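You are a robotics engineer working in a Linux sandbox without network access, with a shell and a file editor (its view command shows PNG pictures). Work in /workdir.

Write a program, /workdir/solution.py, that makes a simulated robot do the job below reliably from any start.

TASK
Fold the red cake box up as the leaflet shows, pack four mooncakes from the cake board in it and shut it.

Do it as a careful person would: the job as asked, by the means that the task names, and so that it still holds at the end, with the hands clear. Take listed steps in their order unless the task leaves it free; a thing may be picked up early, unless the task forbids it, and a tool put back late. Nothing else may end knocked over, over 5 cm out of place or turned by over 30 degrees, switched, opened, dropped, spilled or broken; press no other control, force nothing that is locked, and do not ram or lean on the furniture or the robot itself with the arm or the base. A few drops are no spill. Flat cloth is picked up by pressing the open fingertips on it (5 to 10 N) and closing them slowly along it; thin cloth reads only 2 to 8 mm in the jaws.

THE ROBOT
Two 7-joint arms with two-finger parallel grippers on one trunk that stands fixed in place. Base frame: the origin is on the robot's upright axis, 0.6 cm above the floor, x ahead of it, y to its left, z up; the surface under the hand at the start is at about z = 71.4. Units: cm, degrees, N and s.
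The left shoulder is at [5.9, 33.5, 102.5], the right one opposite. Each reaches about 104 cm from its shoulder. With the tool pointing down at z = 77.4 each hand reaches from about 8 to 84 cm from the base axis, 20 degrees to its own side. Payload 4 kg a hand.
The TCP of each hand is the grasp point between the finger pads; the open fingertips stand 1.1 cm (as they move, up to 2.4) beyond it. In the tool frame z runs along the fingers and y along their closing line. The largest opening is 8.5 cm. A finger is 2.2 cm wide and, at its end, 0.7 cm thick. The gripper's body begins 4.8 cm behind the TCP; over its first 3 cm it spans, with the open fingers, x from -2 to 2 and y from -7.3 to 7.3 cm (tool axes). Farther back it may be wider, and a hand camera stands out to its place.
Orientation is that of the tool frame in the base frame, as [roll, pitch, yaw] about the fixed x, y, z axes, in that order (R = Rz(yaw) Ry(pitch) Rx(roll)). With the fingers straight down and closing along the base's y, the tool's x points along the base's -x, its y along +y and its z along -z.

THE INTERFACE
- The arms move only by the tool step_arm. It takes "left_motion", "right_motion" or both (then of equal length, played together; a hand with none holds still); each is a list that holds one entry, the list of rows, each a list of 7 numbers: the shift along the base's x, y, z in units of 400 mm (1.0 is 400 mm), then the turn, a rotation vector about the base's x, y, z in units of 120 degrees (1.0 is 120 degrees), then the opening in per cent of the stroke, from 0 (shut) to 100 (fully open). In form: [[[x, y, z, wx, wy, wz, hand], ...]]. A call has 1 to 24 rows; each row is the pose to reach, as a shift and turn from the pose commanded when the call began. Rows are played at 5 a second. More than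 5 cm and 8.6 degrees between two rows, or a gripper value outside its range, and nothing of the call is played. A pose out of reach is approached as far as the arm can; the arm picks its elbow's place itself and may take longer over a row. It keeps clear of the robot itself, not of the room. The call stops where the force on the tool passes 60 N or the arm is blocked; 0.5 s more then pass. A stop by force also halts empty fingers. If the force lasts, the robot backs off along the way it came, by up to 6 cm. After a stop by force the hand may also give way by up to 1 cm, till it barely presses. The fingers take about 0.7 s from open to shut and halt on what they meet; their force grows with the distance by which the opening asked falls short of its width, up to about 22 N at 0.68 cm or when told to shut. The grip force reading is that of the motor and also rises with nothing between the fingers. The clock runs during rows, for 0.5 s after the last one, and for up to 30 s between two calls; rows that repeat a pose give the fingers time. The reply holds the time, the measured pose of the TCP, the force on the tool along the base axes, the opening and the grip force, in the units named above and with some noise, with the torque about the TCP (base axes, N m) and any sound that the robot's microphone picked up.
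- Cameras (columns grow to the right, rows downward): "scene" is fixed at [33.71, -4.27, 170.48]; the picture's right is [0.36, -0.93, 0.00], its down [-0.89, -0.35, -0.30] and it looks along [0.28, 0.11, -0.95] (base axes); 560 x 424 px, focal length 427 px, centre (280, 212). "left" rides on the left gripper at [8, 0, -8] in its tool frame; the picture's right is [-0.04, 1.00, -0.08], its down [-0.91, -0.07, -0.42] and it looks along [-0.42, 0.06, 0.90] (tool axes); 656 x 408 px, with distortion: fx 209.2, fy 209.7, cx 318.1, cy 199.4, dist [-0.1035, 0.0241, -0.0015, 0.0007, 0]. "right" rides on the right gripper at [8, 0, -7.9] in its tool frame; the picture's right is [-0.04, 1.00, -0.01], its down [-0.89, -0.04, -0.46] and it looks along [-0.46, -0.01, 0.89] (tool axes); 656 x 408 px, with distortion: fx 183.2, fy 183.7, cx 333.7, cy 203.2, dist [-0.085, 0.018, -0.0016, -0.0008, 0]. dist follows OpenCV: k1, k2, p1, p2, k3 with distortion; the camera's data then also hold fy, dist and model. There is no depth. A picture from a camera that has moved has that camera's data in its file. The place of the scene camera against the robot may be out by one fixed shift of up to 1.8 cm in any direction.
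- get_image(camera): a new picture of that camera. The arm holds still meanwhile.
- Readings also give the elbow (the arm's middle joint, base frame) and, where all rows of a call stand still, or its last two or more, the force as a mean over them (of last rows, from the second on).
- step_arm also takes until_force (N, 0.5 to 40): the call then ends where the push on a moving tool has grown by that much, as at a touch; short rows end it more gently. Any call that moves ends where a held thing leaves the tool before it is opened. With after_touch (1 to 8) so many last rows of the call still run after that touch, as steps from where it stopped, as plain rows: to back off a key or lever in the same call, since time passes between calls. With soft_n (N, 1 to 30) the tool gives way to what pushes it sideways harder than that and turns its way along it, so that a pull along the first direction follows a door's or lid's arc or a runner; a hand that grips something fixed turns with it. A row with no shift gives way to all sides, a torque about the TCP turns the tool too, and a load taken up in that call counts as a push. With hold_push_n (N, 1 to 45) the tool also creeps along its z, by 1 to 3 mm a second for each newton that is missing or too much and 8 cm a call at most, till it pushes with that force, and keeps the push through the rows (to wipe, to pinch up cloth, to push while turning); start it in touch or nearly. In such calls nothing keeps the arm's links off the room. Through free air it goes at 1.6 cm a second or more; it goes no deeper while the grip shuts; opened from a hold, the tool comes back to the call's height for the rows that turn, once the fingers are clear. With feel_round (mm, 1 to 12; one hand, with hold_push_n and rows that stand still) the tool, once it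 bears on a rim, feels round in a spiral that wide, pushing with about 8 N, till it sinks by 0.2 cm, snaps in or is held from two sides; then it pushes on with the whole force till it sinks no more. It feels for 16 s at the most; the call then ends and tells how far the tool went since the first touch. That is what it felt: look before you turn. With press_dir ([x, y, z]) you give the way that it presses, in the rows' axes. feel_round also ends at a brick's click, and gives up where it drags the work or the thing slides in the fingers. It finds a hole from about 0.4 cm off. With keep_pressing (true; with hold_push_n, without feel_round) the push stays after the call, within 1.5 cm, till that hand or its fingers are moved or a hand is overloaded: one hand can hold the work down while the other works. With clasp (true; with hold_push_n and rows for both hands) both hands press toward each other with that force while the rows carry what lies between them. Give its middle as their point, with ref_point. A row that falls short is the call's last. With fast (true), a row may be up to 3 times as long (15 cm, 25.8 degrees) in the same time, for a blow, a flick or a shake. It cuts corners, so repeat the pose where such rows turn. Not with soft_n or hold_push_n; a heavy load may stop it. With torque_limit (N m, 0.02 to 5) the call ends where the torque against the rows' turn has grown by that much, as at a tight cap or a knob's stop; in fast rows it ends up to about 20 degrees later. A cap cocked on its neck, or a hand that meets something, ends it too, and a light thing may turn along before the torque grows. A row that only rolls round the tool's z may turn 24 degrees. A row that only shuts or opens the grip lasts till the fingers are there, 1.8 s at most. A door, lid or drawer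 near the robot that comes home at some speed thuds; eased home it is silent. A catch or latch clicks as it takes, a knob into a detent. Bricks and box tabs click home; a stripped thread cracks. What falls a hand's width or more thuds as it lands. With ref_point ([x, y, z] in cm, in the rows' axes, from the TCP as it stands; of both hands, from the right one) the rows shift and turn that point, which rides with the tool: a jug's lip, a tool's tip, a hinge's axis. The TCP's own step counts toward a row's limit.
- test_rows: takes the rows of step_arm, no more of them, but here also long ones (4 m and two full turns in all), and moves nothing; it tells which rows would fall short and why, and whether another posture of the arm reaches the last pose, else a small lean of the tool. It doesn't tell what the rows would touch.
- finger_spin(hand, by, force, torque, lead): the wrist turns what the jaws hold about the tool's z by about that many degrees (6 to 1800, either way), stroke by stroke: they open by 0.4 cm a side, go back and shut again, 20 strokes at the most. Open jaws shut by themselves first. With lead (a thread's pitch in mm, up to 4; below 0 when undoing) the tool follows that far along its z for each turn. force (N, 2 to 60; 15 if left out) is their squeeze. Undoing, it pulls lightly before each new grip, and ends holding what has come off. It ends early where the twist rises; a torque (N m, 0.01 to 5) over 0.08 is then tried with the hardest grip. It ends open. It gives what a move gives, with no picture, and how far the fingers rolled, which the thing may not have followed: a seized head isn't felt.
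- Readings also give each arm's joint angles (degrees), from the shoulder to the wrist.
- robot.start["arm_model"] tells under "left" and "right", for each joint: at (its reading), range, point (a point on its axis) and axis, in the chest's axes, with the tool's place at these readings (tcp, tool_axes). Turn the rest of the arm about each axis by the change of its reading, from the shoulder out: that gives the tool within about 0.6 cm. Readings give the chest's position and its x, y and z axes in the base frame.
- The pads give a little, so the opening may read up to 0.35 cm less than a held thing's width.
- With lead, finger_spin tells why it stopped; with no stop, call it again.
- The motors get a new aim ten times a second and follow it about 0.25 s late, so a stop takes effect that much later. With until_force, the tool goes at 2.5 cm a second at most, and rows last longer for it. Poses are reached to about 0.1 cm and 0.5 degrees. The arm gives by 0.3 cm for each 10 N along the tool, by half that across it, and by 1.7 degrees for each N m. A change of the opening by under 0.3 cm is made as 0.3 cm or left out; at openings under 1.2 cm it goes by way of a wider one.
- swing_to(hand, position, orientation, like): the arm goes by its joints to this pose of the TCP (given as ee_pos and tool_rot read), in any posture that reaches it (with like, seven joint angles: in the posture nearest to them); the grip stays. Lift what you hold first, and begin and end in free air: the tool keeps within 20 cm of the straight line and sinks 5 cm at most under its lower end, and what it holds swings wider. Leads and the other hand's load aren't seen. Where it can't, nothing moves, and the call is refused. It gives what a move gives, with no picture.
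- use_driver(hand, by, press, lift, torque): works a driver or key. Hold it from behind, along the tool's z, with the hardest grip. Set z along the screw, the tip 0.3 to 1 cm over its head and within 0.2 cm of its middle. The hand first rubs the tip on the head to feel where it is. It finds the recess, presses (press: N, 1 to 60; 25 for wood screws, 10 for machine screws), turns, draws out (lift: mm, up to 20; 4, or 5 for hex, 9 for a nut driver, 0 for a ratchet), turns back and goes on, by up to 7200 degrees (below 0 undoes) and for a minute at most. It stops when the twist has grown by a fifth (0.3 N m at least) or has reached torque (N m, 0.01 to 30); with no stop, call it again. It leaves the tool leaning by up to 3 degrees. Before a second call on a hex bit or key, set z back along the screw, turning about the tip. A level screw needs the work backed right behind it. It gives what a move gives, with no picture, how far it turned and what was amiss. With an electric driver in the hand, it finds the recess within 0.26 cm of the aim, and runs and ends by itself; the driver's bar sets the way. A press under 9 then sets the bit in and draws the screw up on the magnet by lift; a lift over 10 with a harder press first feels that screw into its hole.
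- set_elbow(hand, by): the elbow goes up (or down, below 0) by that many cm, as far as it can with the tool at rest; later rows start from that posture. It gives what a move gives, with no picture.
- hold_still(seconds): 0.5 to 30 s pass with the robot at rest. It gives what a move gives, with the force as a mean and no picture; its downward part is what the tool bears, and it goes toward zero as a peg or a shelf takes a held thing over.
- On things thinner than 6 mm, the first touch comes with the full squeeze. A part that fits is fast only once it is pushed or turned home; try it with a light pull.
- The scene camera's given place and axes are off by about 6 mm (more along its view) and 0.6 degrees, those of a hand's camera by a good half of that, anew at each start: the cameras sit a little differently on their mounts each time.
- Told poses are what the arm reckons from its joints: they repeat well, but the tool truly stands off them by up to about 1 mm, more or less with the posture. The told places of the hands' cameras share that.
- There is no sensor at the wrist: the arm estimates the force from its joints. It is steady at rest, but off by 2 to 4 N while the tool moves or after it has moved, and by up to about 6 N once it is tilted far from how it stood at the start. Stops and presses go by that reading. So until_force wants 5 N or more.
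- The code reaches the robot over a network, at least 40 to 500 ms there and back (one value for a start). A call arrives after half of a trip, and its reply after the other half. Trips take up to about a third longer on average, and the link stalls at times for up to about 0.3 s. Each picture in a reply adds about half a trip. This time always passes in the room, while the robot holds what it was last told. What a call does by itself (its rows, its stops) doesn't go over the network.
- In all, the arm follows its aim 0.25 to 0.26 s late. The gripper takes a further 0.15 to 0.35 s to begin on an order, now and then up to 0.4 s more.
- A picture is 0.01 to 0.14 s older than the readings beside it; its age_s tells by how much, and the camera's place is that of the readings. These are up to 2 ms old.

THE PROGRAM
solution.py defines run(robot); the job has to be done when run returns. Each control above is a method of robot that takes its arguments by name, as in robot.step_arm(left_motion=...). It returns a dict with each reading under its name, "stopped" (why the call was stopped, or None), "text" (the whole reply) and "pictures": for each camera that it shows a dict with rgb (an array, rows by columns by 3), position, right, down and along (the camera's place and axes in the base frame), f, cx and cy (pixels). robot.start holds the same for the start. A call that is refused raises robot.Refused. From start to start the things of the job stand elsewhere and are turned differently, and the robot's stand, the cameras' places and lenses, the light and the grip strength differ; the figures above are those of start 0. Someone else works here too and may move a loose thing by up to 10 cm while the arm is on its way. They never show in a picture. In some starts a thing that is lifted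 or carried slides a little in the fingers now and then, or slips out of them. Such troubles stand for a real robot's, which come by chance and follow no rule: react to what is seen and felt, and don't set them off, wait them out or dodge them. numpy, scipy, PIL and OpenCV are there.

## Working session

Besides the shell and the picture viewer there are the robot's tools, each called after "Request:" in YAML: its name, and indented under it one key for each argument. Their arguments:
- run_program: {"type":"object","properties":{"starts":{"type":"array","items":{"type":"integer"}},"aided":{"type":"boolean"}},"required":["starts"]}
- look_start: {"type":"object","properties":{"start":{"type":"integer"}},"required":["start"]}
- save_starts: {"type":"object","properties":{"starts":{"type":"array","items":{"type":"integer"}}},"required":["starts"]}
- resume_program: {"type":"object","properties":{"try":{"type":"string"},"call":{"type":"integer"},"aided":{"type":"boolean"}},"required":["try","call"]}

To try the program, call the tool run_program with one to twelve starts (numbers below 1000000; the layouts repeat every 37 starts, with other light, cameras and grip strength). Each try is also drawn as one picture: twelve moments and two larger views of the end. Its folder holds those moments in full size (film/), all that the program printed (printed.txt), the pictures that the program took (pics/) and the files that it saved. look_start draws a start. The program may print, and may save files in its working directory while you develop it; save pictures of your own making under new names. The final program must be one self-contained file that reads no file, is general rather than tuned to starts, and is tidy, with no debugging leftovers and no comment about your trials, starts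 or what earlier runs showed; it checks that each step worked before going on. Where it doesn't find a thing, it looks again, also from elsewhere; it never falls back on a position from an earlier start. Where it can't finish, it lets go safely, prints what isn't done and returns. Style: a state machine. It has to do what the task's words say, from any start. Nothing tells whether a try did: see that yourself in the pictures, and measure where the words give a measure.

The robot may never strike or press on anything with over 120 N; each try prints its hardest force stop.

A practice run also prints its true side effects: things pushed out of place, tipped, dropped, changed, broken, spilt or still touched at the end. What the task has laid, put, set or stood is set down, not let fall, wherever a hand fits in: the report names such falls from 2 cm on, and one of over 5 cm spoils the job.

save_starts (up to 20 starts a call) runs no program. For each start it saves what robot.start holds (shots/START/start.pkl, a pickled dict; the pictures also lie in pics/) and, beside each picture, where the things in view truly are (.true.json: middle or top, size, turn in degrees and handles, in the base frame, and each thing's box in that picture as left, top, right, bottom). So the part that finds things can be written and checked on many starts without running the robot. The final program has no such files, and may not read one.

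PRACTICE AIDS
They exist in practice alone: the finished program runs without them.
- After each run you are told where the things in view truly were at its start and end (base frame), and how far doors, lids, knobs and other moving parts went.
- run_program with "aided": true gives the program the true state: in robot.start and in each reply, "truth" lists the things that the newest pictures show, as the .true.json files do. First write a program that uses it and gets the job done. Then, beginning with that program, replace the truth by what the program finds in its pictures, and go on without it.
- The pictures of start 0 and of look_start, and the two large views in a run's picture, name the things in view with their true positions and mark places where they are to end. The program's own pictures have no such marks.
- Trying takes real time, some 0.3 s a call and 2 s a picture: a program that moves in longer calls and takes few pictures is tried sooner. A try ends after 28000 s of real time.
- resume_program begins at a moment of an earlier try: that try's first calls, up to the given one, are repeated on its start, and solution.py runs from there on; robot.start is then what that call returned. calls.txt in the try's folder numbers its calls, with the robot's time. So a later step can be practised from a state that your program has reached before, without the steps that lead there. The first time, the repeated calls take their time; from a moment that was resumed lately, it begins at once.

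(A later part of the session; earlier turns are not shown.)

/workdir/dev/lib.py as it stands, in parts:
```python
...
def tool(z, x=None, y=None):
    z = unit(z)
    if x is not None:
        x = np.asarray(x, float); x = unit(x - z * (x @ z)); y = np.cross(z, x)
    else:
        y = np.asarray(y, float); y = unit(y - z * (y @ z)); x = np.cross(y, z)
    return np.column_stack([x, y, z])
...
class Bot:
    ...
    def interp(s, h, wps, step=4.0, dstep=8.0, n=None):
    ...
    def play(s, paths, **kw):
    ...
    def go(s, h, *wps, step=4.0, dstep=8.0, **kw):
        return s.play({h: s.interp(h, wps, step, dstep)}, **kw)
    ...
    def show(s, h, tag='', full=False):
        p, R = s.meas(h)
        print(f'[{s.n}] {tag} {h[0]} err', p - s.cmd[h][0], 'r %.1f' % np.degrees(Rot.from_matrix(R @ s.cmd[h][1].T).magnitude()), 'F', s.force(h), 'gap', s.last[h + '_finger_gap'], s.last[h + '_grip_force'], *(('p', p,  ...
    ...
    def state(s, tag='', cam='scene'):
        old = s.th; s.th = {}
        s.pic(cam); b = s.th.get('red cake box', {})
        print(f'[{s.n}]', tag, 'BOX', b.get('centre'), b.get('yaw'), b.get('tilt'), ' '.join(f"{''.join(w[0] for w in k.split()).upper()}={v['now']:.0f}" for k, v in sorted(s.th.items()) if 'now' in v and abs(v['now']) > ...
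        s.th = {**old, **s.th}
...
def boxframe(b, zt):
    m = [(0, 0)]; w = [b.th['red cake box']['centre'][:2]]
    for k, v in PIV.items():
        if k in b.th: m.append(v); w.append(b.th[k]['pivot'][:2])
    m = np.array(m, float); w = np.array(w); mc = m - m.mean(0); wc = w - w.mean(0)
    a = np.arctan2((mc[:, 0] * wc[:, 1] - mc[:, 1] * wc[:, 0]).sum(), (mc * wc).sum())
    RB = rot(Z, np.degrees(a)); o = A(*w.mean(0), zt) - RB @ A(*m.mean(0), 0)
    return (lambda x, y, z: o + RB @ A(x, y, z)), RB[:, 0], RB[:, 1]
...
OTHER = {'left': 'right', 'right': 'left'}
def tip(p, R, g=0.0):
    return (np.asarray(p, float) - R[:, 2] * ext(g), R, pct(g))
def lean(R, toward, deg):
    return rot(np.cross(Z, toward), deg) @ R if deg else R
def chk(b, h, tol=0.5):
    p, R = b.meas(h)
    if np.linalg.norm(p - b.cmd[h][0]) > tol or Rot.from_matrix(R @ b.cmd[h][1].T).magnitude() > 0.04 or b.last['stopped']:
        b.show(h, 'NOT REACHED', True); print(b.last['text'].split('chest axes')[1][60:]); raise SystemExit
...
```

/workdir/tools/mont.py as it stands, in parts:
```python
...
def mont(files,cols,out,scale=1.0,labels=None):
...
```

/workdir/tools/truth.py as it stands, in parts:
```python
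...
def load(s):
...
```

```bash
cd /workdir && ls && ls dev tools runs && cat dev/lib.py && cat dev/e6.py && cat dev/mk.sh && cat tools/last.sh
```

```text
__pycache__
dev
pics
runs
shots
solution.py
start0
tools
v
dev:
e1.py
e2.py
e3.py
e4.py
e5.py
e6.py
e7.py
e8.py
lib.py
mk.sh

runs:
003_start0
004_start33
005_start33
006_start33
007_start33
008_start33
009_start7
010_start33
011_start33
012_start33
013_start33
014_start33

tools:
cam.py
last.sh
mont.py
truth.py
import numpy as np, cv2, time, pickle, os, sys
from scipy.spatial.transform import Rotation as Rot
np.set_printoptions(precision=2, suppress=True, linewidth=200)
A = lambda *a: np.array(a, float)
def unit(v):
    v = np.asarray(v, float); return v / np.linalg.norm(v)
def rot(axis, deg):
    return Rot.from_rotvec(unit(axis) * np.radians(deg)).as_matrix()
def tool(z, x=None, y=None):
    z = unit(z)
    if x is not None:
        x = np.asarray(x, float); x = unit(x - z * (x @ z)); y = np.cross(z, x)
    else:
        y = np.asarray(y, float); y = unit(y - z * (y @ z)); x = np.cross(y, z)
    return np.column_stack([x, y, z])
X, Y, Z = np.eye(3)
class Bot:
    def __init__(s, robot):
        s.r = robot; s.last = robot.start; s.cmd = {}; s.n = 0
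        for h in ('left', 'right'):
            s.cmd[h] = [*s.meas(h), min(100, s.last[h + '_finger_gap'] / 8.5 * 100)]
            if s.cmd[h][2] < 6: s.cmd[h][2] = 0
        s.th = {}
        s.take(robot.start)
    def take(s, rep):
        if rep.get('truth'):
            t = rep['truth']
            if isinstance(t, dict):
                t = t.get('things', t)
            s.cakes = []
            for k in t:
                if k['name'] == 'mooncake': s.cakes.append(k)
                else: s.th[k['name'].replace('red cake box ', '')] = k
    def meas(s, h):
        return A(*s.last[h + '_ee_pos']), Rot.from_euler('xyz', s.last[h + '_tool_rot'], degrees=True).as_matrix()
    def force(s, h): return A(*s.last[h + '_contact_force'])
    def sync(s, h): s.cmd[h][:2] = s.meas(h)
    def pic(s, cam):
        rep = s.r.get_image(camera=cam); s.n += 1; s.take(rep)
        return rep['pictures'][cam]
    def interp(s, h, wps, step=4.0, dstep=8.0, n=None):
        p, R, g = s.cmd[h]; out = []
        for w in wps:
            q = p if w[0] is None else np.asarray(w[0], float)
            S = R if len(w) < 2 or w[1] is None else w[1]
            gg = g if len(w) < 3 or w[2] is None else w[2]
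            rv = Rot.from_matrix(S @ R.T).as_rotvec()
            k = n or max(1, int(np.ceil(max(np.linalg.norm(q - p) / step, np.degrees(np.linalg.norm(rv)) / dstep) - 1e-6)))
            for i in range(1, k + 1):
                out.append((p + (q - p) * i / k, Rot.from_rotvec(rv * i / k).as_matrix() @ R, gg))
            p, R, g = q, S, gg
        return out
    def play(s, paths, **kw):
        n = max(len(v) for v in paths.values())
        paths = {h: v + [v[-1]] * (n - len(v)) for h, v in paths.items()}
        for i in range(0, n, 24):
            args = {}
            for h, v in paths.items():
                p, R, g = s.cmd[h]
                args[h + '_motion'] = [[[*((q - p) / 40).tolist(), *(np.degrees(Rot.from_matrix(S @ R.T).as_rotvec()) / 120).tolist(), float(gg)] for q, S, gg in v[i:i + 24]]]
            s.last = s.r.step_arm(**args, **kw); s.n += 1; s.take(s.last); sound(s)
            for h, v in paths.items():
                s.cmd[h] = list(v[i:i + 24][-1])
                if s.last['stopped'] or 'hold_push_n' in kw or 'soft_n' in kw: s.sync(h)
            if s.last['stopped']:
                print('  call', s.n, 'stopped:', s.last['stopped']); return False
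        return True
    def go(s, h, *wps, step=4.0, dstep=8.0, **kw):
        return s.play({h: s.interp(h, wps, step, dstep)}, **kw)
    def swing(s, h, p, R, like=None):
        kw = {} if like is None else {'like': [float(a) for a in like]}
        s.last = s.r.swing_to(hand=h, position=[float(a) for a in p], orientation=Rot.from_matrix(R).as_euler('xyz', degrees=True).tolist(), **kw); s.n += 1
        s.sync(h)
    def show(s, h, tag='', full=False):
        p, R = s.meas(h)
        print(f'[{s.n}] {tag} {h[0]} err', p - s.cmd[h][0], 'r %.1f' % np.degrees(Rot.from_matrix(R @ s.cmd[h][1].T).magnitude()), 'F', s.force(h), 'gap', s.last[h + '_finger_gap'], s.last[h + '_grip_force'], *(('p', p, 'q', np.round(s.last[h + '_joint angles']).astype(int), 'el', s.last[h + '_elbow']) if full else ()))
    def box(s):
        b = s.th['red cake box']
        yaw = b['yaw']
        if 'left side' in s.th and 'right side' in s.th:
            v = A(*s.th['right side']['pivot']) - A(*s.th['left side']['pivot']); yaw = np.degrees(np.arctan2(v[1], v[0]))
        return A(*b['centre']), rot(Z, yaw)
    def state(s, tag='', cam='scene'):
        old = s.th; s.th = {}
        s.pic(cam); b = s.th.get('red cake box', {})
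        print(f'[{s.n}]', tag, 'BOX', b.get('centre'), b.get('yaw'), b.get('tilt'), ' '.join(f"{''.join(w[0] for w in k.split()).upper()}={v['now']:.0f}" for k, v in sorted(s.th.items()) if 'now' in v and abs(v['now']) > 0.4))
        s.th = {**old, **s.th}
def ext(g):
    return 1.13 + np.sqrt(5.749 ** 2 - (g / 2 - 0.55) ** 2) - 4.4
def pct(g): return float(np.clip(g / 8.5 * 100, 0, 100))

def run(robot):
    try:
        main(robot)
    except SystemExit:
        pass
    finally:
        print(' ' * 3000)
PIV = {'left side': (-7.65, 0), 'right side': (7.65, 0), 'front wall': (0, -8.15), 'back wall': (0, 8.15)}
def boxframe(b, zt):
    m = [(0, 0)]; w = [b.th['red cake box']['centre'][:2]]
    for k, v in PIV.items():
        if k in b.th: m.append(v); w.append(b.th[k]['pivot'][:2])
    m = np.array(m, float); w = np.array(w); mc = m - m.mean(0); wc = w - w.mean(0)
    a = np.arctan2((mc[:, 0] * wc[:, 1] - mc[:, 1] * wc[:, 0]).sum(), (mc * wc).sum())
    RB = rot(Z, np.degrees(a)); o = A(*w.mean(0), zt) - RB @ A(*m.mean(0), 0)
    return (lambda x, y, z: o + RB @ A(x, y, z)), RB[:, 0], RB[:, 1]
S2 = ((None,), (None,))
OTHER = {'left': 'right', 'right': 'left'}
def tip(p, R, g=0.0):
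    return (np.asarray(p, float) - R[:, 2] * ext(g), R, pct(g))
def lean(R, toward, deg):
    return rot(np.cross(Z, toward), deg) @ R if deg else R
def chk(b, h, tol=0.5):
    p, R = b.meas(h)
    if np.linalg.norm(p - b.cmd[h][0]) > tol or Rot.from_matrix(R @ b.cmd[h][1].T).magnitude() > 0.04 or b.last['stopped']:
        b.show(h, 'NOT REACHED', True); print(b.last['text'].split('chest axes')[1][60:]); raise SystemExit
def elbow(b, h, by=20):
    b.last = b.r.set_elbow(hand=h, by=by); b.n += 1
def sound(b):
    t = [l for l in b.last['text'].split('\n') if 'sound' in l or 'click' in l or 'hear' in l]
    if t: print('   SOUND', t)
def main(robot):
    b = Bot(robot)
    zt = 71.48
    for sg, name, wk, overs in ((-1, 'left side', 'left', (95, 105, 115, 125, 135)), (1, 'right side', 'right', (115, 115, 115))):
        hd = OTHER[wk]
        W, ex, ey = boxframe(b, zt)
        Rd = tool(-Z, x=-ey)
        H, U = W(sg * 7.65, 0, 0), sg * ex
        Rh = lean(Rd, -U, 25)
        P = lambda u, z, t=0: tip(H + (u + 0.45 * np.cos(np.radians(t))) * U + (z - 0.45 * np.sin(np.radians(t))) * Z, lean(Rd, U, t))
        def arc(th, load=1.0):
            t = np.radians(th); er = A(np.cos(t), np.sin(t)); en = A(-er[1], er[0])
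            rho = np.interp(th, [70, 95], [4.35, 3.6]); Fr = np.interp(th, [25, 70, 95, 100], [15, 7, 7, 2]); M = min(th, 25)
            p = A(0, 0.15) + rho * er - 0.15 * en + load * A(0.09, 0.045) * (M / rho * en - Fr * er)
            return P(*p, np.interp(th, [50, 95], [0, 25]))
        b.play({wk: b.interp(wk, [P(7, 9)], n=10), hd: b.interp(hd, [tip(W(-sg, 0, 9), Rh)], n=10)}); chk(b, wk); chk(b, hd)
        b.go(hd, tip(W(-sg, 0, 1), Rh)); chk(b, hd)
        b.go(hd, tip(W(-sg, 0, 0.3 - 1.0), Rh), step=0.5); b.show(hd, 'hold')
        b.go(wk, P(5, 1)); chk(b, wk); b.go(wk, P(5, 0.0), step=0.5)
        b.go(wk, arc(0), (None,), step=0.5); b.show(wk, 'pre')
        for ths in ((5, 10, 15, 20), (27, 35), (45, 55), (65, 75), (85, 90)):
            b.go(wk, *[arc(t) for t in ths], (None,)); b.show(wk, ths[-1]); b.state(cam=wk)
        if b.th[name]['now'] < 70: return
        cur = 90
        for i, o in enumerate(overs):
            b.go(wk, *[arc(t) for t in np.linspace(max(cur, 95), o, 5)], (None,), step=0.6); b.show(wk, o); b.state('pushed', cam=wk)
            if sg > 0 and i == 2:
                b.last = robot.hold_still(seconds=10); b.n += 1; b.show(wk, 'held')
            b.go(wk, P(2.8, 3.0, 25), (None,), step=0.8); b.state('released', cam=wk)
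            if b.th[name]['now'] > 89: break
        b.go(wk, P(7, 9)); b.go(hd, tip(W(0, 0, 10), Rh)); b.state(cam=hd)
    b.last = robot.hold_still(seconds=30); b.n += 1; b.state(cam='left')
#!/bin/bash
cd /workdir; cat dev/lib.py "$@" > solution.py; python3 -m py_compile solution.py
#!/bin/bash
d=$(ls -d /workdir/runs/* | sort | tail -${1:-1} | head -1); echo $d; grep -v '^ *$' $d/printed.txt | cut -c1-${W:-200}
```

View /workdir/start0/pics/000_scene.png

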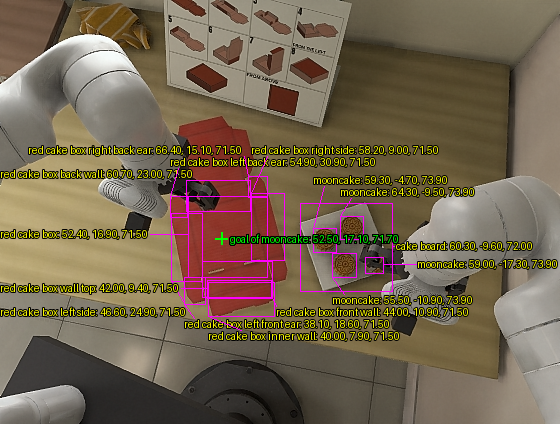

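```bash
cd /workdir && ls -la v pics | head -80; cat dev/e8.py; cat tools/cam.py tools/truth.py tools/mont.py; python3 -c "
import json
t=json.load(open('shots/33/pics/000_scene.true.json'))
t=t.get('things',t) if isinstance(t,dict) else t
for k in t: print(k)
"
```

```text
pics:
total 8
drwxr-xr-x  2 agent agent 4096 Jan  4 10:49 .
drwxr-xr-x 10 agent agent 4096 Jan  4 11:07 ..

v:
total 4824
drwxr-xr-x  2 agent agent    4096 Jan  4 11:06 .
drwxr-xr-x 10 agent agent    4096 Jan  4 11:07 ..
-rw-r--r--  1 agent agent 2354463 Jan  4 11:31 a.png
-rw-r--r--  1 agent agent 2576124 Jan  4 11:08 b.png
def main(robot):
    b = Bot(robot)
    zt = 71.45
    wk, hd = 'left', 'right'
    W, ex, ey = boxframe(b, zt)
    Rd = tool(-Z, x=-ey)
    H, U = W(0, -17.3, 0), -ey
    Rh = lean(Rd, ex, 30)
    b.go(wk, tip(H + 10 * Z, Rd))
    b.go(hd, tip(W(0, 6, 9), Rh), tip(W(0, 6, 1), Rh)); chk(b, hd)
    b.go(hd, tip(W(0, 6, 0.3 - 1.5), Rh), step=0.5); b.show(hd, 'hold')
    Ry = tool(-Z, x=ex)
    def PX(u, z, t):
        R = lean(Rd, U, t); return tip(H + u * U + 1.1 * R[:, 0] + z * Z, R)
    def PB(u, z, t):
        R = lean(Ry, U, t); return tip(H + (u + .45) * U + z * Z, R)
    def PP(u, z, t):
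        R = lean(Ry, U, t); n = R[:, 1] * np.sign(R[:, 1] @ U); return tip(H + u * U - n * 3 + (z + 0.43 * np.sin(np.radians(t))) * Z, R, 6)
    for nm, P, cases in (('x', PX, ((0.03, 0), (0.12, 0), (0.2, 0), (0.03, -15))), ('pad', PP, ((0.03, 6), (0.1, 6), (-0.1, 15), (-0.1, 25), (-0.1, 35))), ('back', PB, ((0.03, 0), (0.12, 0)))):
        for z, t in cases:
            b.go(wk, P(1.2, 2, t), *S2); chk(b, wk); b.go(wk, P(0.8, z, t), step=0.5)
            out = []
            for pre in (-0.3, 0.0, 0.2, 0.4, 0.7, 1.0, 1.3):
                b.go(wk, P(-pre, z, t), step=0.3)
                e = b.meas(wk)[0] - b.cmd[wk][0]
                out.append('%.2f/%.2f' % (e @ U, e[2] + z))
            print(nm, z, t, out)
            b.state(cam=wk)
            b.go(wk, P(1.2, z + 0.1, t), step=1)
import json,cv2,numpy as np
def loadpic(f):
    c=json.load(open(f.replace('.png','.json')))
    for k in ('position','right','down','along','dist'):
        if k in c: c[k]=np.array(c[k],float)
    c['rgb']=cv2.imread(f)[:,:,::-1].copy()
    return c
def project(c,P):
    d=np.asarray(P,float)-c['position']
    z=d@c['along'];z=np.where(z<1e-3,np.nan,z)
    x=d@c['right']/z;y=d@c['down']/z
    if 'dist' in c:
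        k1,k2,p1,p2,k3=c['dist'];r=x*x+y*y;k=1+r*(k1+r*(k2+r*k3))
        x,y=x*k+2*p1*x*y+p2*(r+2*x*x),y*k+p1*(r+2*y*y)+2*p2*x*y
    return np.stack([x*c['f']+c['cx'],y*c.get('fy',c['f'])+c['cy']],-1)
def ray(c,uv):
    uv=np.asarray(uv,float).reshape(-1,1,2)
    K=np.array([[c['f'],0,c['cx']],[0,c.get('fy',c['f']),c['cy']],[0,0,1]])
    n=cv2.undistortPointsIter(uv,K,c.get('dist',np.zeros(5)),None,None,(3,50,1e-9)).reshape(-1,2) if hasattr(cv2,'undistortPointsIter') else cv2.undistortPoints(uv,K,c.get('dist',np.zeros(5))).reshape(-1,2)
    return c['along']+n[:,:1]*c['right']+n[:,1:]*c['down']
def onplane(c,uv,z):
    d=ray(c,uv);return c['position']+d*((z-c['position'][2])/d[:,2:])
def ortho(c,o,ex,ey,xr,yr,res):
    xs=np.arange(xr[0],xr[1],1/res);ys=np.arange(yr[1],yr[0],-1/res)
    P=np.asarray(o,float)+xs[None,:,None]*np.asarray(ex,float)+ys[:,None,None]*np.asarray(ey,float)
    uv=np.nan_to_num(project(c,P),nan=-99).astype(np.float32)
    return cv2.remap(c['rgb'],uv[...,0]-.5,uv[...,1]-.5,cv2.INTER_CUBIC)[:,:,::-1].copy()
def grid(im,xr,yr,res,step=1,lab=2):
    o=im.copy()
    for x in np.arange(np.ceil(xr[0]/step)*step,xr[1],step):
        u=int(round((x-xr[0])*res));cv2.line(o,(u,0),(u,im.shape[0]),(255,255,255),1)
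    for y in np.arange(np.ceil(yr[0]/step)*step,yr[1],step):
        v=int(round((yr[1]-y)*res));cv2.line(o,(0,v),(im.shape[1],v),(255,255,255),1)
    im=cv2.addWeighted(im,.8,o,.2,0)
    for x in np.arange(np.ceil(xr[0]/lab)*lab,xr[1],lab): cv2.putText(im,'%d'%x,(int((x-xr[0])*res),12),0,.4,(255,0,0),1)
    for y in np.arange(np.ceil(yr[0]/lab)*lab,yr[1],lab): cv2.putText(im,'%d'%y,(0,int((yr[1]-y)*res)),0,.4,(255,0,0),1)
    return im
import json
def load(s):
    th={};cakes=[]
    for c in ['scene','left','right']:
        for t in json.load(open(f'/workdir/shots/{s}/pics/000_{c}.true.json'))['things']:
            if t['name']=='mooncake':
                if t['centre'] not in [k['centre'] for k in cakes]: cakes.append(t)
            else: th[t['name']]=t
    return th,cakes
import sys,cv2,numpy as np
def mont(files,cols,out,scale=1.0,labels=None):
    ims=[cv2.imread(f) if isinstance(f,str) else f for f in files]
    ims=[cv2.resize(i,None,fx=scale,fy=scale,interpolation=cv2.INTER_AREA if scale<1 else cv2.INTER_CUBIC) for i in ims]
    h=max(i.shape[0] for i in ims);w=max(i.shape[1] for i in ims)
    rows=(len(ims)+cols-1)//cols
    M=np.zeros((rows*h,cols*w,3),np.uint8)
    for k,i in enumerate(ims):
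        r,c=divmod(k,cols);M[r*h:r*h+i.shape[0],c*w:c*w+i.shape[1]]=i
        l=labels[k] if labels else (files[k][-28:] if isinstance(files[k],str) else str(k))
        cv2.putText(M,l,(c*w+3,r*h+14),0,0.45,(0,255,255),1)
    cv2.imwrite(out,M)
if __name__=='__main__':
    mont(sys.argv[4:],int(sys.argv[2]),sys.argv[1],float(sys.argv[3]))
{'name': 'red cake box', 'centre': [48.4, 5.7, 71.7], 'size': [15.3, 16.3, 0.3], 'yaw': -88.0, 'tilt': 0, 'foot_top_z': [71.5, 71.8], 'box': [201, 194, 283, 277]}
{'name': 'mooncake', 'centre': [49.7, -16.3, 74.1], 'size': [4.8, 4.8, 2.7], 'yaw': 116.0, 'tilt': 0, 'foot_top_z': [72.7, 75.4], 'box': [324, 244, 345, 266]}
{'name': 'red cake box inside', 'top': [48.5, 5.7, 71.8], 'size': [12.6, 12.6], 'yaw': -88.0}
{'name': 'mooncake', 'centre': [58.5, -15.6, 74.1], 'size': [4.8, 4.8, 2.7], 'yaw': -158.0, 'tilt': 0, 'foot_top_z': [72.7, 75.4], 'box': [331, 207, 352, 228]}
{'name': 'mooncake', 'centre': [49.7, -29.2, 74.1], 'size': [4.8, 4.8, 2.7], 'yaw': 38.0, 'tilt': 0, 'foot_top_z': [72.7, 75.4], 'box': [378, 261, 401, 282]}
{'name': 'mooncake', 'centre': [56.2, -25.2, 74.1], 'size': [4.8, 4.8, 2.7], 'yaw': -35.0, 'tilt': 0, 'foot_top_z': [72.7, 75.4], 'box': [368, 228, 390, 250]}
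{'name': 'red cake box left side', 'centre': [48.1, 15.5, 71.7], 'moves': 'turns', 'axis': [1.0, 0.03, 0.0], 'pivot': [48.2, 13.3, 71.7], 'now': 0.0, 'shut_open': [90.0, 0.0], 'box': [184, 191, 221, 258]}
{'name': 'red cake box left front ear', 'centre': [37.6, 15.2, 71.7], 'handles': [[35.5, 14.2, 71.7]], 'moves': 'turns', 'axis': [-0.03, 1.0, 0.0], 'pivot': [40.3, 15.3, 71.7], 'now': -0.0, 'shut_open': [90.0, 0.0], 'box': [180, 254, 200, 281]}
{'name': 'red cake box front wall', 'centre': [38.0, 5.4, 71.7], 'moves': 'turns', 'axis': [-0.03, 1.0, 0.0], 'pivot': [40.2, 5.5, 71.7], 'now': -0.0, 'shut_open': [90.0, 0.0], 'box': [195, 259, 264, 295]}
{'name': 'cake board', 'centre': [53.7, -22.5, 72.1], 'size': [17.9, 17.9, 1.2], 'yaw': 101.0, 'tilt': 0, 'foot_top_z': [71.5, 72.7], 'box': [323, 206, 404, 289]}
{'name': 'red cake box wall top', 'centre': [35.6, 5.3, 71.7], 'moves': 'turns', 'axis': [-0.03, 1.0, 0.0], 'pivot': [35.9, 5.3, 71.7], 'now': -0.0, 'shut_open': [90.0, 0.0], 'box': [196, 278, 258, 297]}
{'name': 'red cake box inner wall', 'centre': [33.1, 5.3, 71.7], 'handles': [[31.8, 5.2, 71.7]], 'moves': 'turns', 'axis': [-0.03, 1.0, 0.0], 'pivot': [35.2, 5.3, 71.7], 'now': 0.0, 'shut_open': [90.0, 0.0], 'box': [192, 281, 257, 315]}
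{'name': 'red cake box left back ear', 'centre': [58.4, 15.7, 71.7], 'handles': [[60.2, 14.9, 71.7]], 'moves': 'turns', 'axis': [0.03, -1.0, 0.0], 'pivot': [55.9, 15.8, 71.7], 'now': 0.0, 'shut_open': [90.0, 0.0], 'box': [205, 173, 226, 195]}
{'name': 'red cake box back wall', 'centre': [58.7, 6.0, 71.7], 'moves': 'turns', 'axis': [0.03, -1.0, 0.0], 'pivot': [56.5, 5.9, 71.7], 'now': -0.0, 'shut_open': [90.0, 0.0], 'box': [222, 178, 287, 210]}
{'name': 'red cake box right side', 'centre': [48.6, -4.1, 71.7], 'moves': 'turns', 'axis': [-1.0, -0.03, 0.0], 'pivot': [48.6, -2.0, 71.7], 'now': 0.0, 'shut_open': [90.0, 0.0], 'box': [265, 211, 299, 280]}
{'name': 'red cake box right front ear', 'centre': [38.1, -4.4, 71.7], 'handles': [[36.0, -4.0, 71.7]], 'moves': 'turns', 'axis': [-0.03, 1.0, 0.0], 'pivot': [40.8, -4.4, 71.7], 'now': -0.0, 'shut_open': [90.0, 0.0], 'box': [259, 276, 281, 303]}
```

```bash
cd /workdir && python3 -c "
import sys; sys.path.insert(0,'tools')
from cam import *; from truth import load
import numpy as np, cv2
for s in range(37):
    th,c=load(s); b=th['red cake box']; bd=th.get('cake board',{}); 
    print(s,b['centre'],b['yaw'],bd.get('centre'),bd.get('yaw'),[k for k in th if 'red cake' not in k and k!='cake board'])
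ims=[cv2.imread(f'shots/{s}/pics/000_scene.png') for s in range(0,12)]
from mont import mont
mont(ims,4,'v/a.png',0.85,[str(i) for i in range(12)])
"
```

```text
0 [52.4, 16.9, 71.5] -54.0 [60.3, -9.6, 72.0] 130.0 []
1 [53.1, 15.5, 72.9] -69.0 None None []
2 [50.6, 17.8, 72.5] -81.0 [60.1, -13.5, 72.9] -56.0 []
3 [48.3, 9.9, 71.8] -78.0 [59.6, -17.2, 72.2] 54.0 []
4 [43.1, 14.8, 73.1] -49.0 [49.1, -23.5, 73.5] -44.0 []
5 [62.0, 16.6, 72.6] 2.0 None None []
6 [41.6, 7.5, 73.0] -85.0 [51.4, -20.3, 73.5] -97.0 []
7 [48.9, 19.5, 72.7] -5.0 [60.0, -11.8, 73.2] 144.0 []
8 [60.1, 16.4, 71.2] 52.0 [63.9, -16.0, 71.6] 18.0 []
9 [51.1, -4.5, 72.6] -134.0 None None []
10 [49.6, 12.0, 71.8] -120.0 [51.4, -13.7, 72.2] 69.0 []
11 [53.3, 16.3, 72.3] -91.0 None None []
12 [57.6, 6.1, 72.7] -15.0 [52.7, -25.0, 73.1] -93.0 []
13 [48.6, 13.6, 71.5] -68.0 [57.7, -20.8, 71.9] -20.0 []
14 [49.0, 17.5, 73.0] 39.0 None None []
15 [53.7, 18.7, 72.9] -61.0 [61.0, -14.1, 73.3] -120.0 []
16 [47.3, 8.1, 72.0] 45.0 [45.6, -17.6, 72.5] 169.0 []
17 [47.8, -0.9, 72.0] -66.0 None None []
18 [55.1, 5.8, 72.1] -116.0 [58.1, -27.1, 72.6] 9.0 []
19 [50.7, 28.6, 71.2] -40.0 [56.0, -5.8, 71.6] -103.0 []
20 [56.3, 16.8, 72.2] -64.0 None None []
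21 [53.5, 0.3, 71.7] -69.0 [54.2, -24.3, 72.1] -88.0 []
22 [42.4, 16.8, 72.7] -63.0 [53.5, -16.4, 73.1] -92.0 []
23 [50.2, 20.2, 71.6] -25.0 [64.6, -16.7, 72.1] 35.0 []
24 [51.6, 24.7, 72.2] -45.0 None None []
25 [51.5, 2.8, 73.0] -93.0 [55.5, -25.5, 73.5] 78.0 []
26 [47.6, 15.5, 72.0] -32.0 [56.0, -18.7, 72.4] 113.0 []
27 [45.2, 18.2, 72.3] -73.0 [52.3, -18.2, 72.8] -39.0 []
28 [51.5, 1.8, 72.8] -86.0 None None []
29 [47.2, 11.0, 72.1] -122.0 None None []
30 [48.4, 5.1, 71.5] -22.0 None None []
31 [64.0, 21.0, 72.0] 36.0 None None []
32 [45.0, 17.0, 72.6] -43.0 [48.3, -12.4, 73.0] 63.0 []
33 [48.4, 5.7, 71.7] -88.0 [53.7, -22.5, 72.1] 101.0 []
34 [54.5, 17.8, 72.5] -83.0 [66.0, -10.4, 73.0] -141.0 []
35 [55.9, 13.0, 72.1] -87.0 [73.5, -10.6, 72.6] -165.0 []
36 [62.0, 17.1, 71.7] -33.0 [81.7, -11.1, 72.2] -38.0 []
```

View /workdir/v/a.png

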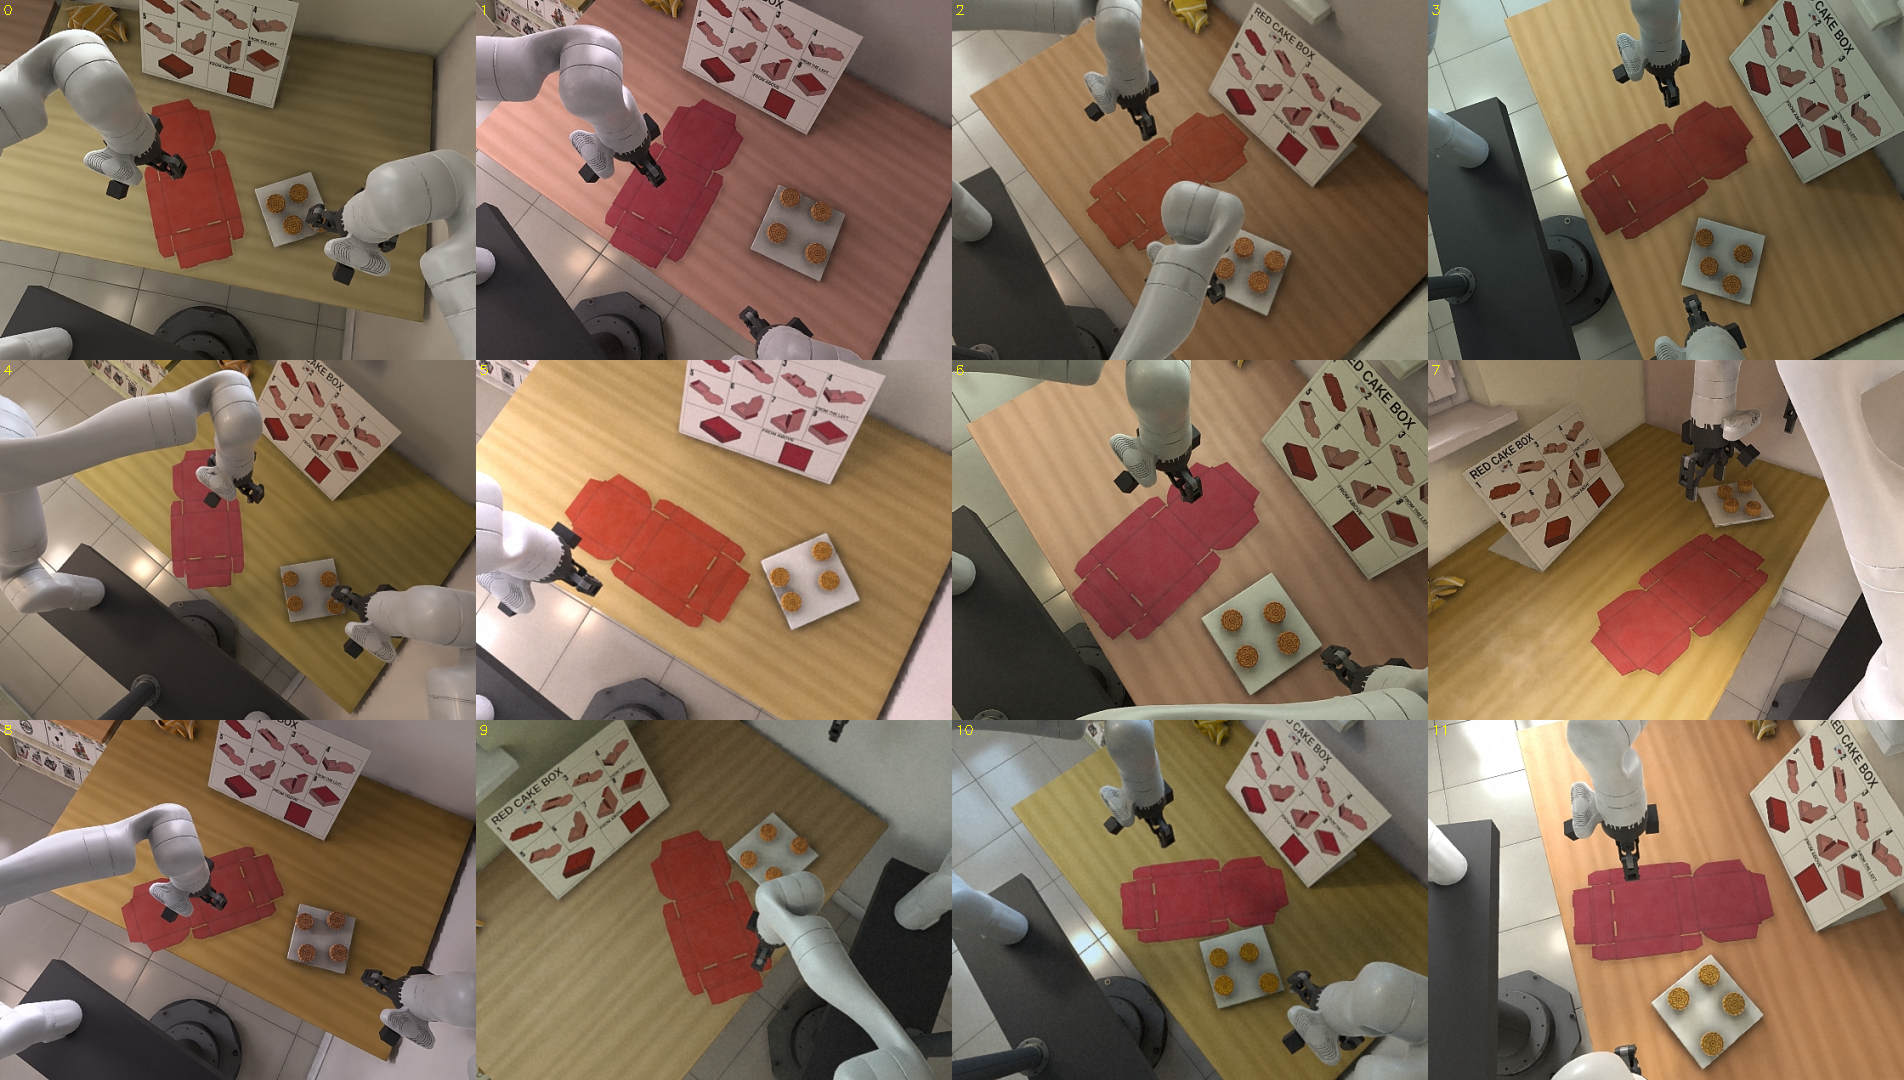

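```bash
cd /workdir && cat > dev/e9.py <<'EOF'
def both(b, wl, wr, n=None):
    pl, pr = b.interp('left', wl), b.interp('right', wr)
    return b.play({'left': pl, 'right': pr})
def main(robot):
    b = Bot(robot)
    zt = 71.46
    for sg, name, wk, overs in ((-1, 'left side', 'left', (100, 110, 120, 130, 140)), (1, 'right side', 'right', (120, 125, 130, 135))):
        hd = OTHER[wk]
        W, ex, ey = boxframe(b, zt)
        H, U = W(sg * 7.65, 0, 0), sg * ex
        Rw = tool(-Z, x=-U)
        Rh = lean(tool(-Z, x=-ey), -U, 25)
        def P(u, z, t=0):
            R = lean(Rw, U, t); return tip(H + u * U + z * Z - 1.1 * R[:, 0], R)
        def arc(th):
            t = np.radians(th); r = np.interp(th, [0, 60, 90], [3.1, 3.5, 3.5])
            return P(r * np.cos(t), r * np.sin(t), np.interp(th, [50, 95], [0, 20]))
        b.play({wk: b.interp(wk, [P(7, 9)], n=14), hd: b.interp(hd, [tip(W(0, 0, 9), Rh)], n=14)}); chk(b, wk); chk(b, hd)
        b.go(hd, tip(W(0, 0, 1), Rh)); chk(b, hd)
        b.go(hd, tip(W(0, 0, 0.3 - 1.6), Rh), step=0.5); b.show(hd, 'hold')
        b.go(wk, P(5, 1)); chk(b, wk); b.go(wk, P(5, -0.2), step=0.5); b.show(wk, 'table', True)
        b.go(wk, P(5, 0.0), arc(0), (None,), step=0.5); b.show(wk, 'pre')
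        for ths in ((5, 10, 15, 20), (27, 35), (42, 50)):
            b.go(wk, *[arc(t) for t in ths], (None,)); b.show(wk, ths[-1]); b.state(cam=wk)
        b.go(wk, P(5.5, 1.8), P(5.5, 0.2), step=0.7); b.state('rest', cam=wk)
        b.go(wk, P(4.0, 0.3), *[arc(t) for t in range(15, 91, 10)], step=0.6); b.show(wk, 85); b.state(cam=wk)
        for i, o in enumerate(overs):
            b.go(wk, *[arc(t) for t in np.linspace(90, o, 5)], (None,), step=0.6); b.show(wk, o); b.state('pushed', cam=wk)
            b.go(wk, P(2.0, 3.3, 20), (None,), step=0.8); b.state('released', cam=wk)
            if b.th[name]['now'] > 88: break
        if sg > 0: break
        b.go(wk, P(7, 9)); b.go(hd, tip(W(0, 0, 10), Rh)); b.state(cam=hd)
    b.go(wk, P(7, 9))
    W, ex, ey = boxframe(b, zt)
    for sy in (-1, 1):
        Hh = W(sg * 7.65, sy * 7.83, 0)
        R = lean(tool(-Z, x=-ey), U, 10)
        def E(th, z=0.9):
            t = np.radians(th); er = sy * ey * np.cos(t) - U * np.sin(t); en = -sy * ey * np.sin(t) - U * np.cos(t)
            return tip(Hh + 3.2 * er - 1.25 * en + z * Z, R)
        b.go(wk, E(-15, 7)); chk(b, wk); b.go(wk, E(-15)); chk(b, wk)
        for th in (20, 45, 70, 95, 115):
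            b.go(wk, E(th - 12), E(th), (None,), step=0.7); b.show(wk, th); b.state(cam=wk)
        b.go(wk, E(90), E(70), E(70, 7)); b.state('rel', cam=wk)
EOF
dev/mk.sh dev/e9.py
```

```text
(no output)
```

Request:
run_program:
  starts: [33]
  aided: true

```text
start 33: the program ran to its end; ended at 100 s after 74 calls; force stops 1, the hardest at 82 N; side effects: cake box is still touched; picture: runs/015_start33/film.png
truly, at the start (base frame, cm): red cake box middle [48.4, 5.7, 71.7], turned -88.0 degrees; mooncake middle [49.7, -16.3, 74.1], turned 116.0 degrees; red cake box inside top [48.5, 5.7, 71.8], turned -88.0 degrees; mooncake middle [58.5, -15.6, 74.1], turned -158.0 degrees; mooncake middle [49.7, -29.2, 74.1], turned 38.0 degrees; mooncake middle [56.2, -25.2, 74.1], turned -35.0 degrees; red cake box left side middle [48.1, 15.5, 71.7], turned to 0.0 degrees (shut 90.0, open 0.0); red cake box left front ear middle [37.6, 15.2, 71.7], turned to -0.0 degrees (shut 90.0, open 0.0); red cake box front wall middle [38.0, 5.4, 71.7], turned to -0.0 degrees (shut 90.0, open 0.0); cake board middle [53.7, -22.5, 72.1], turned 101.0 degrees; red cake box wall top middle [35.6, 5.3, 71.7], turned to -0.0 degrees (shut 90.0, open 0.0); red cake box inner wall middle [33.1, 5.3, 71.7], turned to 0.0 degrees (shut 90.0, open 0.0); red cake box left back ear middle [58.4, 15.7, 71.7], turned to 0.0 degrees (shut 90.0, open 0.0); red cake box back wall middle [58.7, 6.0, 71.7], turned to -0.0 degrees (shut 90.0, open 0.0); red cake box right side middle [48.6, -4.1, 71.7], turned to 0.0 degrees (shut 90.0, open 0.0); red cake box right front ear middle [38.1, -4.4, 71.7], turned to -0.0 degrees (shut 90.0, open 0.0)
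truly, at the end (base frame, cm): red cake box middle [48.9, 5.6, 71.7], turned -88.0 degrees; mooncake middle [49.7, -16.3, 74.1], turned 116.0 degrees; red cake box inside top [49.1, 5.6, 71.8], turned -88.0 degrees; mooncake middle [58.5, -15.6, 74.1], turned -158.0 degrees; mooncake middle [49.7, -29.2, 74.1], turned 38.0 degrees; mooncake middle [56.2, -25.2, 74.1], turned -35.0 degrees; red cake box right front ear middle [38.6, -3.0, 73.7], turned to -1.4 degrees (shut 90.0, open 0.0); red cake box left side middle [48.7, 13.8, 73.8], turned to 75.0 degrees (shut 90.0, open 0.0); red cake box right side middle [49.1, -2.6, 73.8], turned to 73.8 degrees (shut 90.0, open 0.0); red cake box back wall middle [59.2, 5.9, 71.7], turned to 0.3 degrees (shut 90.0, open 0.0); red cake box front wall middle [38.6, 5.3, 71.7], turned to 0.1 degrees (shut 90.0, open 0.0); red cake box wall top middle [36.1, 5.3, 71.7], turned to -0.0 degrees (shut 90.0, open 0.0); red cake box inner wall middle [33.6, 5.2, 71.7], turned to -0.0 degrees (shut 90.0, open 0.0); red cake box left back ear middle [58.9, 14.1, 73.7], turned to -1.1 degrees (shut 90.0, open 0.0); red cake box left front ear middle [38.1, 13.6, 73.7], turned to -1.1 degrees (shut 90.0, open 0.0); red cake box right back ear middle [59.4, -2.4, 73.7], turned to -1.4 degrees (shut 90.0, open 0.0)
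truly, parts that move: red cake box left side turns from 90 (shut) to 0 (open) degrees: 0 at the start, 0 to 138.4 on the way, 75 at the end; red cake box left front ear turns from 90 (shut) to 0 (open) degrees: -0 at the start, -7.9 to -0 on the way, -1.1 at the end; red cake box front wall turns from 90 (shut) to 0 (open) degrees: -0 at the start, -0 to 0.1 on the way, 0.1 at the end; red cake box wall top turns from 90 (shut) to 0 (open) degrees: -0 at the start, -0 to -0 on the way, -0 at the end; red cake box inner wall turns from 90 (shut) to 0 (open) degrees: 0 at the start, 0 to 0 on the way, -0 at the end; red cake box left back ear turns from 90 (shut) to 0 (open) degrees: 0 at the start, -7.8 to 0.1 on the way, -1.1 at the end; red cake box back wall turns from 90 (shut) to 0 (open) degrees: -0 at the start, -0 to 0.3 on the way, 0.3 at the end; red cake box right side turns from 90 (shut) to 0 (open) degrees: 0 at the start, 0 to 135.1 on the way, 73.8 at the end
```

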